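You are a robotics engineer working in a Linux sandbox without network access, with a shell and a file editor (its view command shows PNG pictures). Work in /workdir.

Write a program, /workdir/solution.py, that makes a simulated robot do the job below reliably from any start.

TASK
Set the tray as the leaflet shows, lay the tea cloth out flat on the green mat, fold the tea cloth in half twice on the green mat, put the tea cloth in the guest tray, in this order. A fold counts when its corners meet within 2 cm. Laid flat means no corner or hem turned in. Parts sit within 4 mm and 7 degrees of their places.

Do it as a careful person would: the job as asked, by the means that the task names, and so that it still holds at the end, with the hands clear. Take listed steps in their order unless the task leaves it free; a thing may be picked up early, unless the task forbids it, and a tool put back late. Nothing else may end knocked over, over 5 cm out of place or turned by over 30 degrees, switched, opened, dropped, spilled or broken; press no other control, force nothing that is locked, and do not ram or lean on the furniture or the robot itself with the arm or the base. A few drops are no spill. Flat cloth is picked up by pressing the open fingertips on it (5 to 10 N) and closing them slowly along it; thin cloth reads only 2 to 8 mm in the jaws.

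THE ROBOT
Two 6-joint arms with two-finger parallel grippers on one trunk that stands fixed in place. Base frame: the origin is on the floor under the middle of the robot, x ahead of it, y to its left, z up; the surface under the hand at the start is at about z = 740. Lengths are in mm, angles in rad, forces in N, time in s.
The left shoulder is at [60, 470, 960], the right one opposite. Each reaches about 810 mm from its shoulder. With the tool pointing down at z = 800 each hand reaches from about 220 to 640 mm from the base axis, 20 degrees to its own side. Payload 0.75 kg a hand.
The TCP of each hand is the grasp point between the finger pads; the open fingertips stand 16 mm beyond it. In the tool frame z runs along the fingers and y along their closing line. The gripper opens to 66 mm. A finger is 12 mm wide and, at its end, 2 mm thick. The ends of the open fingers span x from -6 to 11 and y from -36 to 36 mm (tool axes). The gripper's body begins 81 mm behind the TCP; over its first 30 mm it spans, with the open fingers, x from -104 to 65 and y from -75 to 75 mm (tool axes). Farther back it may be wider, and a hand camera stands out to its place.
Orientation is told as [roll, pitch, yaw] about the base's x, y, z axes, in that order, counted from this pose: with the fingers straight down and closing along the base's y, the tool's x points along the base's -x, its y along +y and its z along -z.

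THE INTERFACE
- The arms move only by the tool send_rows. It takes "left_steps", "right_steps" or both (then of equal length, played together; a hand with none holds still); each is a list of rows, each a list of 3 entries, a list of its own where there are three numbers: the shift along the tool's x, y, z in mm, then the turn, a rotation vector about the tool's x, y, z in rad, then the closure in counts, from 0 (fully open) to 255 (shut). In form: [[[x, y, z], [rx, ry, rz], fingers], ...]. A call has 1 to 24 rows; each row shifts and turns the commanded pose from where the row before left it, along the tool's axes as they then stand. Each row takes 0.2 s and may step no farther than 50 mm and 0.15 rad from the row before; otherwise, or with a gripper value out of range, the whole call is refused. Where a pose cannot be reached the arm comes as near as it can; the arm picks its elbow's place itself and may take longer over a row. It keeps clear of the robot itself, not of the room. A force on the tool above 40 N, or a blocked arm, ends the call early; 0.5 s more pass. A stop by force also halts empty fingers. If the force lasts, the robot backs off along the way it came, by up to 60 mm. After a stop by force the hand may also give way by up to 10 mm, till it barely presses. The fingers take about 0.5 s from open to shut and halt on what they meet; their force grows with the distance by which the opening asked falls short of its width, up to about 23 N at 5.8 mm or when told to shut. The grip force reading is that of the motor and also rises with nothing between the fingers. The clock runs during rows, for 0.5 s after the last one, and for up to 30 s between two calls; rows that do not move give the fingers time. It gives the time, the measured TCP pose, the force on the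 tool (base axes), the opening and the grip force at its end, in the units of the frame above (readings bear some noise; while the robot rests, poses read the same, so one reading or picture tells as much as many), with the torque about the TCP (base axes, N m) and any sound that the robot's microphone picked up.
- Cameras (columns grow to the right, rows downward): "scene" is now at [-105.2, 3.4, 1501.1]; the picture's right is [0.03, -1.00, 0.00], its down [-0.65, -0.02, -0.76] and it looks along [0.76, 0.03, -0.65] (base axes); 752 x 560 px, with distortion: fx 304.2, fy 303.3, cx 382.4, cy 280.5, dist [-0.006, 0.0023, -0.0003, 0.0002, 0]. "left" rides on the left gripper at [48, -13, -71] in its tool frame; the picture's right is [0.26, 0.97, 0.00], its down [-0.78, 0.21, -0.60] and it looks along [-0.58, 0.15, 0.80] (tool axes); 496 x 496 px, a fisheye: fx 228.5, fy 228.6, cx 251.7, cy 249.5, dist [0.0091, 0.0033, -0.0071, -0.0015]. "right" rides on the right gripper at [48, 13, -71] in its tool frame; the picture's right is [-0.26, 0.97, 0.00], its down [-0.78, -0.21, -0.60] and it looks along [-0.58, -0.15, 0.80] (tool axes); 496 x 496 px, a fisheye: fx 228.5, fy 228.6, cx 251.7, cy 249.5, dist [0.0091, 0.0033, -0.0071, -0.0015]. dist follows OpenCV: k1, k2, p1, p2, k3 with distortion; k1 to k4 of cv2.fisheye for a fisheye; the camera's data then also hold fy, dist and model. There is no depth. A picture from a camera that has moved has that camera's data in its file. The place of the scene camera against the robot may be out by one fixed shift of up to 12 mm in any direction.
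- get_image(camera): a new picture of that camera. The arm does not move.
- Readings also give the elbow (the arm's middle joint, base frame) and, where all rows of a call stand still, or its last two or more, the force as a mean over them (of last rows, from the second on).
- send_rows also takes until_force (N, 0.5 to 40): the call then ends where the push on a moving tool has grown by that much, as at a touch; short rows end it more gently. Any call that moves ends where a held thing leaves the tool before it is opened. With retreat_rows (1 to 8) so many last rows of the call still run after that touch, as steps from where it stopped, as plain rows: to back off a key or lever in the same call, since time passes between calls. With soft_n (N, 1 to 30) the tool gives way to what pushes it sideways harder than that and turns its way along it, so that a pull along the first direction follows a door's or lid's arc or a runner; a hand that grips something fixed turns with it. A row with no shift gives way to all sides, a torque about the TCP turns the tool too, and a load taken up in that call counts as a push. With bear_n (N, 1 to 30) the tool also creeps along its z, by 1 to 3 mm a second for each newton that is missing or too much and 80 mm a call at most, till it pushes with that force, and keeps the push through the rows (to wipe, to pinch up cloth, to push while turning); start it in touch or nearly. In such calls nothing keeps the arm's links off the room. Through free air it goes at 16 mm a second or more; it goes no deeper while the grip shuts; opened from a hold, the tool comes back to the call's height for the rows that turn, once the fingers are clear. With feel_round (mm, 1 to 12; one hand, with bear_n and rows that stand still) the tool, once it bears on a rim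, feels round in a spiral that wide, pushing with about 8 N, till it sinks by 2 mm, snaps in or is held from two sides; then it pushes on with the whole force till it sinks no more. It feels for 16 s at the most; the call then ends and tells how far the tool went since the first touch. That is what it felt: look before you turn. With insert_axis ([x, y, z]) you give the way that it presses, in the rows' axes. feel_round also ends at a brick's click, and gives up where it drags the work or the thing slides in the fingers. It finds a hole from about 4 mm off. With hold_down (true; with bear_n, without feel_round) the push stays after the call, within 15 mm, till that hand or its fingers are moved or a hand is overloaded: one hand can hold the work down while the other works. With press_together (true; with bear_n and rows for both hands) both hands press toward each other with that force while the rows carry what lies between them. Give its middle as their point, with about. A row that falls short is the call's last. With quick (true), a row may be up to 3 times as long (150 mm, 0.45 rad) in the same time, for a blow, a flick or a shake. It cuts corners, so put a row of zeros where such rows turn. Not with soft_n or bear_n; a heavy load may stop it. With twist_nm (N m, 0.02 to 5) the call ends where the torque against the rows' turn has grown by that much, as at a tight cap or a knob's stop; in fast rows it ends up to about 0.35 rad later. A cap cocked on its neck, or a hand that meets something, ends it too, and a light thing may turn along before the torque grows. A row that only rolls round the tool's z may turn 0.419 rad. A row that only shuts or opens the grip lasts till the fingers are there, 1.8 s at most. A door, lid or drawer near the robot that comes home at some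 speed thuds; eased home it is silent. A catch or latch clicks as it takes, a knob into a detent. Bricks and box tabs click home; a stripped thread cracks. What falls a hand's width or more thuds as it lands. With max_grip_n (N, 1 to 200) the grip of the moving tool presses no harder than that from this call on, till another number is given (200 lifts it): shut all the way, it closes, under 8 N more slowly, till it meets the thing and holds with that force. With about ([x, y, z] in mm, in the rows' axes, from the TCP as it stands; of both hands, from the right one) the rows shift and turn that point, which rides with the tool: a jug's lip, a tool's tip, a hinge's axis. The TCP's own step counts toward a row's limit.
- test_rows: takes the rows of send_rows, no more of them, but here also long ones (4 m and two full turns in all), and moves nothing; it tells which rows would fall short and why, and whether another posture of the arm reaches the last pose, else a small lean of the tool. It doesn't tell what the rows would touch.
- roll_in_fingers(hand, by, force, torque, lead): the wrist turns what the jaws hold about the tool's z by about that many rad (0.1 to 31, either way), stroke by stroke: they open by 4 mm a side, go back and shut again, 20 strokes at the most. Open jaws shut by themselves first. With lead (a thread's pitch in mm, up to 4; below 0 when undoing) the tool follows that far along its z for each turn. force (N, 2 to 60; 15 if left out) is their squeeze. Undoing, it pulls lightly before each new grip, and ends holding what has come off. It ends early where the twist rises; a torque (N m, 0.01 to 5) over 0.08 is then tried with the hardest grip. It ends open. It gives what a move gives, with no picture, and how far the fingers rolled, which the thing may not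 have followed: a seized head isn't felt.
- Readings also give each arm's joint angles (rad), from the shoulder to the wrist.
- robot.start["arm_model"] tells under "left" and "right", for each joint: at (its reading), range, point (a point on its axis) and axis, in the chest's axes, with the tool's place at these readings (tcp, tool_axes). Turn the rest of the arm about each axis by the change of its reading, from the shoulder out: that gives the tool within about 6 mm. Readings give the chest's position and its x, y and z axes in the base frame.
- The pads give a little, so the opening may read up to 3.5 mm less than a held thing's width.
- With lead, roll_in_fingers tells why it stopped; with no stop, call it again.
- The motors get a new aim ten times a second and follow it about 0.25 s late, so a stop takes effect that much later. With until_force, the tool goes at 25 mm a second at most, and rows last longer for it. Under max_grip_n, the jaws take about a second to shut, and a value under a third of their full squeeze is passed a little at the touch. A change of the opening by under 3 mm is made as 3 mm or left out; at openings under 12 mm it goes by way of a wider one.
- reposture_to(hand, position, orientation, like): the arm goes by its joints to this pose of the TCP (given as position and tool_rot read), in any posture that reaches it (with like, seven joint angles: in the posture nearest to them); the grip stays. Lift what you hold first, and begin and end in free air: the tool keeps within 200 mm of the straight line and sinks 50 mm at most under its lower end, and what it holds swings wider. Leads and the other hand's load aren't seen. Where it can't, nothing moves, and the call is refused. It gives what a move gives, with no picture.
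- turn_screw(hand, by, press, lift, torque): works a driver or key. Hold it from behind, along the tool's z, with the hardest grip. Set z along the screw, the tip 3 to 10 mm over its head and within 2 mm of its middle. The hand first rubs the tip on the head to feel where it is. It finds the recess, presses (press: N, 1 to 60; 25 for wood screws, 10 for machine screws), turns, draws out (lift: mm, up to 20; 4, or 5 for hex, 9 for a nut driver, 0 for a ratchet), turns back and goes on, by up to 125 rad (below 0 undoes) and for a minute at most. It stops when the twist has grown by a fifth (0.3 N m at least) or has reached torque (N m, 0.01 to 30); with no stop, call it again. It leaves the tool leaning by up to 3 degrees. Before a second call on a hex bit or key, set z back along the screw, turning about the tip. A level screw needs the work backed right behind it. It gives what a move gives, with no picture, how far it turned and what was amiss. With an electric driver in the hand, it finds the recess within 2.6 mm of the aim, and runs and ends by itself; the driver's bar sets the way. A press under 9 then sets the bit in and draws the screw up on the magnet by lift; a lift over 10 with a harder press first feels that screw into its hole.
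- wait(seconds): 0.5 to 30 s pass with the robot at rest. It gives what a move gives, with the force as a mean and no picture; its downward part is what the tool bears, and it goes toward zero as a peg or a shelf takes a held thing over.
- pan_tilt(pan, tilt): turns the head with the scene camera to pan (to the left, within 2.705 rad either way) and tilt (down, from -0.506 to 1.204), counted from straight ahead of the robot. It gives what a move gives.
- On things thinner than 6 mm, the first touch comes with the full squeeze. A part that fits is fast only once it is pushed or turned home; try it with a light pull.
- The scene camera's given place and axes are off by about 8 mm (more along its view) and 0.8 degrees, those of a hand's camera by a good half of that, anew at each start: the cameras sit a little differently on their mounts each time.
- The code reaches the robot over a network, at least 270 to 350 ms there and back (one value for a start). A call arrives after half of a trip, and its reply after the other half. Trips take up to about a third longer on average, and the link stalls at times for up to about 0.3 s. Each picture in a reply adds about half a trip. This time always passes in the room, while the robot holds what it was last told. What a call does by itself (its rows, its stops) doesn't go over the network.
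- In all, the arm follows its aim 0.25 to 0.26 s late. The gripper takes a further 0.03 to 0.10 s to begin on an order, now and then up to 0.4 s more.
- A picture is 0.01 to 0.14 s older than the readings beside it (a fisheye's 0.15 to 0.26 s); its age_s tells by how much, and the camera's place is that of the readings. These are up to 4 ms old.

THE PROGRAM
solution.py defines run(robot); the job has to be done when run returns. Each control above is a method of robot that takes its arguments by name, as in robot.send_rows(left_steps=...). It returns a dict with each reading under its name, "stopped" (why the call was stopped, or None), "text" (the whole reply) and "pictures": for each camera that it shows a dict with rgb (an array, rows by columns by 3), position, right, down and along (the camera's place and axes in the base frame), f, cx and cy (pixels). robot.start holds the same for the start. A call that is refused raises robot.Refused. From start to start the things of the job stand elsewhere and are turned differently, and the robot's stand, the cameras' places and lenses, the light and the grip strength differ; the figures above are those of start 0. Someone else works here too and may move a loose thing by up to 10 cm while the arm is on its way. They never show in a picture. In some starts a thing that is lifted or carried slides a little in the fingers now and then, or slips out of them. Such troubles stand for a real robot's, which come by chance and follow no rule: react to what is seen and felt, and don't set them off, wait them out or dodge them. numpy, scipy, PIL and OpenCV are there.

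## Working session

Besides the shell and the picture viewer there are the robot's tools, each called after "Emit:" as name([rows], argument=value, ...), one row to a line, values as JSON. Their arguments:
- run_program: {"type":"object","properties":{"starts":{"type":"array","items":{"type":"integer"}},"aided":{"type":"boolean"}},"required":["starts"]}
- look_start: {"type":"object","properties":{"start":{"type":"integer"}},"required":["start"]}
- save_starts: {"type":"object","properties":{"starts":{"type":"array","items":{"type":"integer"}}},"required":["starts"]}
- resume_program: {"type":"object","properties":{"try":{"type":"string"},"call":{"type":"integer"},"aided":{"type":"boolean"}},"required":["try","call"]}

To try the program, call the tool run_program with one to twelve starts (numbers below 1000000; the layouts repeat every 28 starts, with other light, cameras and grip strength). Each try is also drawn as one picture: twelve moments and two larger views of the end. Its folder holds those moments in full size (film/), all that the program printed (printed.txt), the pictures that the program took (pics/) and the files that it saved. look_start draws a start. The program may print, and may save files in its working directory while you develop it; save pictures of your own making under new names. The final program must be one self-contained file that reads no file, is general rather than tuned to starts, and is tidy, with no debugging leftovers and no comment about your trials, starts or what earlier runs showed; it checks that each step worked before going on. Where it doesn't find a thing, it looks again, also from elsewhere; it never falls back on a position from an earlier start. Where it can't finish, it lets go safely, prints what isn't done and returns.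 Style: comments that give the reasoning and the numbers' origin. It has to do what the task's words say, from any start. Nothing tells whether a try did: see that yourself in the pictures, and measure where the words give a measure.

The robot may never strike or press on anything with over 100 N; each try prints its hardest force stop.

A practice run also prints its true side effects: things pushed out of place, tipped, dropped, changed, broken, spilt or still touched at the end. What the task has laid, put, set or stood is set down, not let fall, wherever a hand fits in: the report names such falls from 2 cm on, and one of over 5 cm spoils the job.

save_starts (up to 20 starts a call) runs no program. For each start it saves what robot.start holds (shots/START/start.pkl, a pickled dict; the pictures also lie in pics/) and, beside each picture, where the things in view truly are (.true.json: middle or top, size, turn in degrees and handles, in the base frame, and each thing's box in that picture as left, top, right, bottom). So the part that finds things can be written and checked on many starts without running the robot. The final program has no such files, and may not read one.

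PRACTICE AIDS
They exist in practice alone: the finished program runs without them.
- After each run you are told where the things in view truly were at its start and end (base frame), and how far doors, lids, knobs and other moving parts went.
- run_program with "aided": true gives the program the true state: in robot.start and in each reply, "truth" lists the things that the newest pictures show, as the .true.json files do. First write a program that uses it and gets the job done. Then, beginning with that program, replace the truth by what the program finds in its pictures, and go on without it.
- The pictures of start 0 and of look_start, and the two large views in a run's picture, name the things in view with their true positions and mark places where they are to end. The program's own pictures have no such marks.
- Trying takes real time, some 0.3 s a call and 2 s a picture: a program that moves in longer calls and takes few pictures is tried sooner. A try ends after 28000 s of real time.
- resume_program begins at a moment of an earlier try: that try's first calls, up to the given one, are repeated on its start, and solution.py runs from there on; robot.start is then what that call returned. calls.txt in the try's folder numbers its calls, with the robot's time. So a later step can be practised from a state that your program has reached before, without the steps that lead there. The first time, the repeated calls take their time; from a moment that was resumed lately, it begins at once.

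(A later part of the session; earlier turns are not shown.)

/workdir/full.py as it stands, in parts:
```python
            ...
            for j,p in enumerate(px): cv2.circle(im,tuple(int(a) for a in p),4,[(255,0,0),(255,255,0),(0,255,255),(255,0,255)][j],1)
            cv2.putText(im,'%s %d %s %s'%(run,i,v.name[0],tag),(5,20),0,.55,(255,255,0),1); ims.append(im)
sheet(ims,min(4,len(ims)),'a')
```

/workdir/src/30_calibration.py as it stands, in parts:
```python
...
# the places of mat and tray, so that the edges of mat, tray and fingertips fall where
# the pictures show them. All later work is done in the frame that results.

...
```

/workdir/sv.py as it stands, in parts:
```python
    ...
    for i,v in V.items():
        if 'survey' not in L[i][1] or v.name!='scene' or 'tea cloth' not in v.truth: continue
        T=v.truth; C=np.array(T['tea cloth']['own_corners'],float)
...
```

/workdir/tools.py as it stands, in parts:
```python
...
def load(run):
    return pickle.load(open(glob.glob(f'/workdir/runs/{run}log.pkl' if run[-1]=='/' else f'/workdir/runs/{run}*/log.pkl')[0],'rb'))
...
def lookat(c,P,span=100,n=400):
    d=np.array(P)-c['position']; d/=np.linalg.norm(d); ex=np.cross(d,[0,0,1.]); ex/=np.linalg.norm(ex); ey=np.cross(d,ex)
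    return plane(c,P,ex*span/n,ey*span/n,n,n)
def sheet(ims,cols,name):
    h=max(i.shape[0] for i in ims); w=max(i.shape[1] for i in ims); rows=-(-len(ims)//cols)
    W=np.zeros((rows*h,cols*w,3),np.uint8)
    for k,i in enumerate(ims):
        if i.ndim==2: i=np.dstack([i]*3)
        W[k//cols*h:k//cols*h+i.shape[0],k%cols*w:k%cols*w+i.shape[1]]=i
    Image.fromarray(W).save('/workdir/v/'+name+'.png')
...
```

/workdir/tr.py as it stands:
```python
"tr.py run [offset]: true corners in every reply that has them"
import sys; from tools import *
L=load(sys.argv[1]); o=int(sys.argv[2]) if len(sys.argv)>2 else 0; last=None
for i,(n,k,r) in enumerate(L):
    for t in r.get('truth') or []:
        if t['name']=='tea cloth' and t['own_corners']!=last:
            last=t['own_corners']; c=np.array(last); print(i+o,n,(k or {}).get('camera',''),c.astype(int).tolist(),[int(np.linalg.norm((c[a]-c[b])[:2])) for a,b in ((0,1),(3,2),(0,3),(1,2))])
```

```bash
cd /workdir; for s in 8 18 21 22 26; do echo == $s; grep -v SNAP runs/083_start$s/out.txt | awk '/> first_fold/{p=1} p' | cut -c1-230 | head -32 | awk '/hang_and_lay/{exit} {print}'; done; python3 tr.py 083_start21 | sed -n '/^22[0-9]/,$p' | head -24
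```

```text
== 8
[103] > first_fold
[103] aim off [-3.7, -2.6]
[107] press ('l', 'x 0.7 y 1.8 z -0.0 roll 0.5 tilt 11 F 6 up -2') ('r', 'x 0.3 y -0.1 z 1.8 roll -0.2 tilt 0 F 6 up 1')
[110] pinched [2.1, 2.1]
[118] TEXT left hand out of reach, approached as far as the arm can: row 5 (row 5: the arm would meet the robot's body; short by 8.0 mm and 0.0 rad)
[121] SURVEY first_fold t 283 area 0.48 box 156 307 0.52 755.00 [[473, 45, 741], [474, -252, 741], [477, -257, 742], [471, 44, 746]] [297, 301, 2, 6, 302, 296]
[121] strip [ 404.6 -110.     0. ] (array([151.3, 148.6]), array([300.5, 304.4]))
[121] > stroke {'left': ([396.0, 2.0], [151.0, 35.0]), 'right': ([396.0, -225.0], [-46.0, 140.0])}
[131] SURVEY stroke t 312 area 0.47 box 305 156 0.52 758.00 [[618, -4, 741], [373, -173, 741], [370, -176, 742], [616, -3, 746]] [298, 301, 2, 4, 302, 297]
[131] strip [451.8 -35.2  -1. ] (array([149.2, 146.5]), array([287.7, 302.6]))
[131] > second_fold
[137] press ('l', 'x -1.5 y 1.1 z 1.3 roll 0.4 tilt 23 F 4 up -2')
[160] > recover the hands would touch each other
[160] trying again: the hands would touch each other
[206] SURVEY recover t 681 area 0.35 box 303 148 0.41 770.00 [[609, -11, 741], [352, -162, 741], [343, -156, 742], [607, -12, 746]] [298, 301, 2, 11, 303, 296]
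[206] strip None None
[208] SURVEY recover t 683 area 0.35 box 303 148 0.41 770.00 [[609, -11, 741], [352, -162, 741], [343, -156, 742], [607, -12, 746]] [298, 301, 2, 11, 303, 296]
== 18
[196] > first_fold
[196] aim off [-5.6, -0.2]
[201] press ('l', 'x -0.3 y 2.8 z 1.3 roll 0.7 tilt 0 F 9 up 2') ('r', 'x 0.2 y -1.2 z 2.6 roll -0.6 tilt 0 F 8 up 5')
[204] pinched [3.2, 2.3]
[212] TEXT left hand out of reach, approached as far as the arm can: row 7 (row 7: the arm would meet the robot's body; short by 4.0 mm and 0.0 rad)
[214] SURVEY first_fold t 526 area 0.46 box 148 316 0.50 775.00 [[389, 219, 741], [465, -72, 741], [462, -77, 741], [396, 210, 745]] [301, 294, 11, 6, 305, 290]
[214] strip None None
[216] SURVEY first_fold t 528 area 0.46 box 148 317 0.50 775.00 [[389, 219, 741], [465, -72, 741], [462, -77, 741], [396, 210, 745]] [301, 294, 11, 6, 305, 290]
== 21
[204] > first_fold
[204] aim off [-4.3, -3.5]
[206] press ('l', 'x 1.4 y 0.0 z 1.4 roll 0.3 tilt 0 F 6 up -2') ('r', 'x -0.8 y -1.7 z 2.4 roll -0.4 tilt 0 F 6 up -2')
[209] pinched [2.9, 2.2]
[217] TEXT right hand out of reach, approached as far as the arm can: row 7 (row 7: the arm would meet the robot's body; short by 4.0 mm and 0.0 rad)
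[219] SURVEY first_fold t 556 area 0.47 box 155 307 0.50 758.00 [[474, 126, 741], [468, -173, 741], [475, -177, 752], [472, 119, 744]] [299, 296, 7, 8, 303, 292]
[219] strip [405.2 -31.4  -0. ] (array([152.6, 141.4]), array([294. , 304.9]))
[219] > second_fold
[225] press ('l', 'x -4.5 y 0.9 z 3.2 roll 0.2 tilt 46 F 5 up -2')
[235] picked tips [[360, -143, 840], [417, -152, 747]] w [3.6, 1.9] C [[475, 111, 741], [435, -153, 750], [400, -142, 747], [474, 103, 744]] [268, 256, 8, 37] 846.00
[235] tilt 0.80 in hand [[-18.0, 1.0, -3.0], [17.0, 7.0, 7.0]]
[242] foot goal [477.8 -97.4  -0. ] seen [ 421.4 -127.2   -0.2] -0.19 true [[420, -131, 743], [455, 65, 885], [321, 104, 812], [378, -124, 741]] [199, 235, 43, 139]
[246] corners seen [[420.0, -126.0], [418.0, -126.0]] true [[421, -126, 743], [424, -57, 845], [308, 20, 794], [378, -121, 741]] [69, 157, 43, 140]
[255] SURVEY second_fold t 646 area 0.25 box 164 152 0.28 776.00 [[424, -124, 741], [419, -120, 743], [315, -10, 750], [381, -119, 741]] [6, 127, 43, 151, 158, 38]
[255] packet [347.8 -40.5  -0.1] (array([164.6, 152.9]), 1.0116338169018602)
[255] strip None None
[255] > into_tray
[260] press ('r', 'x 4.6 y 1.1 z 5.0 roll 0.3 tilt 11 F 9 up -2')
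[261] STOP stopped in row 8 (right hand): the held thing left the tool; the commanded pose is now the measured one
[264] pinched [3.1]
[273] SURVEY into_tray t 692 area 0.27 box 163 173 0.27 785.00 [[514, -331, 760], [513, -341, 760], [503, -366, 759], [501, -366, 747]] [10, 2, 37, 27, 37, 28]
[273] packet [ 437.4 -412.6    1.4] (array([163.1, 173.4]), 1.062358406151769)
[273] strip None None
[273] > into_tray
[281] press ('r', 'x -1.8 y 0.5 z 3.7 roll 0.0 tilt 5 F 7 up 5')
[284] pinched [2.9]
[291] SURVEY into_tray t 734 area 0.27 box 154 187 0.28 790.00 [[478, -319, 749], [478, -342, 748], [467, -365, 756], [462, -369, 747]] [23, 6, 52, 25, 47, 31]
[291] Traceback (most recent call last):
  File "solution.py", line 1920, in go
    try: f(Rec(robot))
         ~^^^^^^^^^^^^
  File "solution.py", line 1997, in run
== 22
[176] > first_fold
[176] aim off [-7.5, 0.3]
[178] press ('l', 'x -0.8 y 2.4 z 2.2 roll 0.7 tilt 0 F 5 up -2') ('r', 'x -0.9 y -0.6 z 2.2 roll -0.4 tilt 0 F 9 up -2')
[181] pinched [3.3, 2.4]
[191] SURVEY first_fold t 496 area 0.48 box 156 306 0.51 756.00 [[474, 173, 743], [470, -123, 741], [467, -123, 743], [448, 171, 755]] [296, 295, 26, 3, 296, 295]
[191] strip [398.   20.3   0. ] (array([149.7, 144.2]), array([300.7, 298.8]))
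[191] > second_fold
[197] press ('l', 'x -1.8 y -1.1 z 2.7 roll 0.1 tilt 23 F 6 up -2')
[200] press ('l', 'x -2.3 y 1.3 z 2.7 roll 0.2 tilt 28 F 5 up -2')
[209] press ('l', 'x -5.6 y 1.0 z 2.8 roll 0.7 tilt 28 F 4 up -5')
[217] press ('l', 'x -7.3 y 3.1 z 2.8 roll 1.0 tilt 32 F 2 up -16')
[224] press ('l', 'x -3.3 y 0.5 z 2.9 roll 0.1 tilt 28 F 5 up -2')
[234] picked tips [[358, -109, 840], [434, -117, 747]] w [2.0, 2.9] C [[470, 148, 743], [468, -123, 755], [448, -143, 772], [450, 137, 755]] [271, 280, 23, 28] 842.00
[234] tilt 0.48 in hand [[-34.0, 1.0, -10.0], [-14.0, -2.0, -36.0]]
[241] > recover the strip's free end does not lie flat
[241] trying again: the strip's free end does not lie flat
[245] SURVEY recover t 619 area 0.34 box 161 239 0.36 770.00 [[418, -119, 741], [503, 45, 741], [490, 32, 742], [454, -64, 741]] [185, 103, 66, 18, 167, 120]
[245] strip None None
[247] SURVEY recover t 621 area 0.34 box 161 240 0.36 770.00 [[418, -119, 741], [503, 45, 741], [490, 32, 742], [454, -64, 741]] [185, 103, 66, 18, 167, 120]
== 26
[171] > first_fold
[171] aim off [7.4, -2.9]
[173] press ('l', 'x 1.1 y 1.0 z 2.0 roll 0.5 tilt 0 F 7 up -2') ('r', 'x -1.5 y -3.1 z 2.0 roll -0.7 tilt 0 F 6 up -2')
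[176] pinched [2.7, 2.3]
[186] SURVEY first_fold t 452 area 0.49 box 158 307 0.53 755.00 [[465, -188, 745], [472, 108, 742], [470, 112, 741], [471, -183, 741]] [296, 295, 8, 4, 300, 291]
[186] strip [403.  -31.1  -0. ] (array([149.5, 146. ]), array([297. , 302.3]))
[186] > second_fold
[192] press ('l', 'x -4.9 y 1.4 z 3.9 roll 0.2 tilt 48 F 2 up -2')
[202] picked tips [[363, -146, 842], [423, -157, 748]] w [2.1, 1.7] C [[430, -174, 766], [465, 97, 742], [463, 104, 741], [435, -187, 741]] [273, 292, 14, 7] 846.00
[202] tilt 0.84 in hand [[-7.0, 0.0, -25.0], [-12.0, -26.0, -15.0]]
[209] foot goal [ 480.2 -102.1   -0. ] seen [ 419.7 -100.    -0.1] -0.13 true [[446, 49, 902], [414, -100, 752], [317, -142, 741], [239, 25, 773]] [152, 184, 208, 105]
[212] corners seen [[420.0, -77.0], [419.0, -78.0]] true [[405, -47, 862], [418, -77, 752], [331, -136, 741], [231, 5, 738]] [33, 173, 182, 105]
[221] SURVEY second_fold t 535 area 0.28 box 190 204 0.31 783.00 [[398, -97, 741], [418, -80, 752], [338, -142, 741], [227, 10, 734]] [26, 188, 202, 101, 75, 211]
[221] packet None (array([190.7, 204.1]), 1.1376630608709584)
[221] strip None None
[223] SURVEY second_fold t 536 area 0.28 box 190 204 0.31 783.00 [[398, -97, 741], [418, -80, 752], [338, -142, 741], [227, 10, 734]] [26, 188, 202, 101, 75, 211]
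225 send_rows  [[474, 126, 741], [468, -173, 742], [476, -177, 752], [472, 119, 744]] [299, 296, 7, 8]
226 send_rows  [[476, 121, 741], [461, -177, 741], [465, -181, 756], [474, 115, 744]] [298, 296, 6, 5]
227 send_rows  [[475, 118, 741], [461, -177, 741], [458, -185, 757], [474, 111, 744]] [295, 296, 7, 8]
229 send_rows  [[476, 114, 741], [438, -181, 744], [427, -186, 757], [475, 106, 744]] [297, 295, 8, 12]
230 send_rows  [[476, 114, 741], [437, -181, 744], [427, -186, 757], [475, 106, 744]] [297, 295, 8, 11]
232 send_rows  [[476, 114, 741], [431, -152, 744], [407, -137, 746], [475, 106, 744]] [269, 252, 8, 28]
233 send_rows  [[476, 114, 741], [434, -152, 744], [404, -141, 747], [475, 106, 744]] [269, 257, 8, 31]
234 send_rows  [[476, 114, 741], [438, -151, 750], [403, -140, 747], [475, 106, 744]] [267, 256, 8, 36]
236 send_rows  [[462, 66, 741], [470, -150, 885], [422, -139, 868], [461, 55, 743]] [216, 197, 11, 49]
237 send_rows  [[447, -109, 744], [471, -118, 1039], [362, -35, 999], [419, -102, 747]] [25, 87, 28, 137]
238 send_rows  [[373, -169, 741], [404, -188, 1030], [295, -108, 990], [345, -170, 741]] [36, 79, 28, 135]
239 send_rows  [[373, -169, 741], [404, -188, 1030], [296, -107, 991], [345, -169, 741]] [36, 79, 28, 135]
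240 send_rows  [[421, -137, 741], [462, -53, 969], [346, 18, 919], [379, -143, 741]] [93, 164, 42, 136]
241 send_rows  [[423, -129, 743], [456, 67, 885], [322, 105, 812], [381, -122, 741]] [198, 234, 42, 139]
243 send_rows  [[424, -124, 743], [437, 0, 870], [308, 55, 807], [381, -119, 741]] [124, 188, 43, 140]
244 send_rows  [[424, -124, 743], [426, -54, 845], [308, 21, 794], [381, -119, 741]] [70, 157, 43, 139]
245 send_rows  [[424, -124, 743], [426, -54, 845], [309, 21, 794], [381, -119, 741]] [70, 157, 43, 138]
246 get_image right [[424, -124, 743], [426, -55, 845], [309, 21, 794], [381, -119, 741]] [69, 157, 43, 139]
247 send_rows  [[423, -124, 742], [420, -101, 763], [310, -6, 753], [381, -119, 741]] [23, 133, 42, 145]
248 send_rows  [[424, -124, 742], [420, -112, 763], [312, -6, 752], [381, -119, 741]] [12, 132, 43, 151]
249 send_rows  [[424, -124, 742], [420, -112, 764], [312, -6, 752], [381, -119, 741]] [12, 132, 43, 151]
250 send_rows  [[424, -124, 741], [419, -120, 743], [313, -6, 752], [381, -119, 741]] [6, 131, 43, 155]
251 send_rows  [[424, -124, 741], [419, -120, 743], [316, -11, 751], [381, -119, 741]] [6, 126, 43, 149]
252 send_rows  [[424, -124, 741], [419, -120, 743], [315, -10, 750], [381, -119, 741]] [6, 127, 43, 151]
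```

```bash
cd /workdir; cat > pv.py <<'EOF'
"pv.py run:i,j,k ...: pictures at these calls (scene zoomed on the cloth)"
import sys; from tools import *
ims=[]; N=int(sys.argv[1])
for spec in sys.argv[2:]:
    run,idx=spec.split(':'); L=load(run+'/'); m=None; o=int(open(f'runs/{run}/out.txt').read()[1:].split(']')[0]) if 'RESUME' in open(f'runs/{run}/out.txt').read() else 0
    want=set()
    for x in idx.split(','):
        a,b=(x.split('-')*2)[:2]; want|=set(range(int(a),int(b)+1))
    for i,(n,k,r) in enumerate(L):
        for t in r.get('truth') or []:
            if t['name']=='tea cloth': m=t['centre']
        if i+o in want and n=='get_image':
            c=r['pictures'][k['camera']]; im=lookat(c,m,span=480,n=N) if k['camera']=='scene' else cv2.resize(c['rgb'],(N,N),interpolation=cv2.INTER_AREA)
            im=(255*(im/255.)**.7).astype(np.uint8).copy(); cv2.putText(im,'%s %d %s'%(run[9:],i+o,k['camera'][0]),(3,14),0,.5,(255,255,0),1); ims.append(im)
sheet(ims,min(len(ims),1920//N),'a')
EOF
python3 pv.py 320 083_start21:219-256 083_start26:186-222 083_start22:191-246 083_start8:121-165
```

```text
(no output)
```

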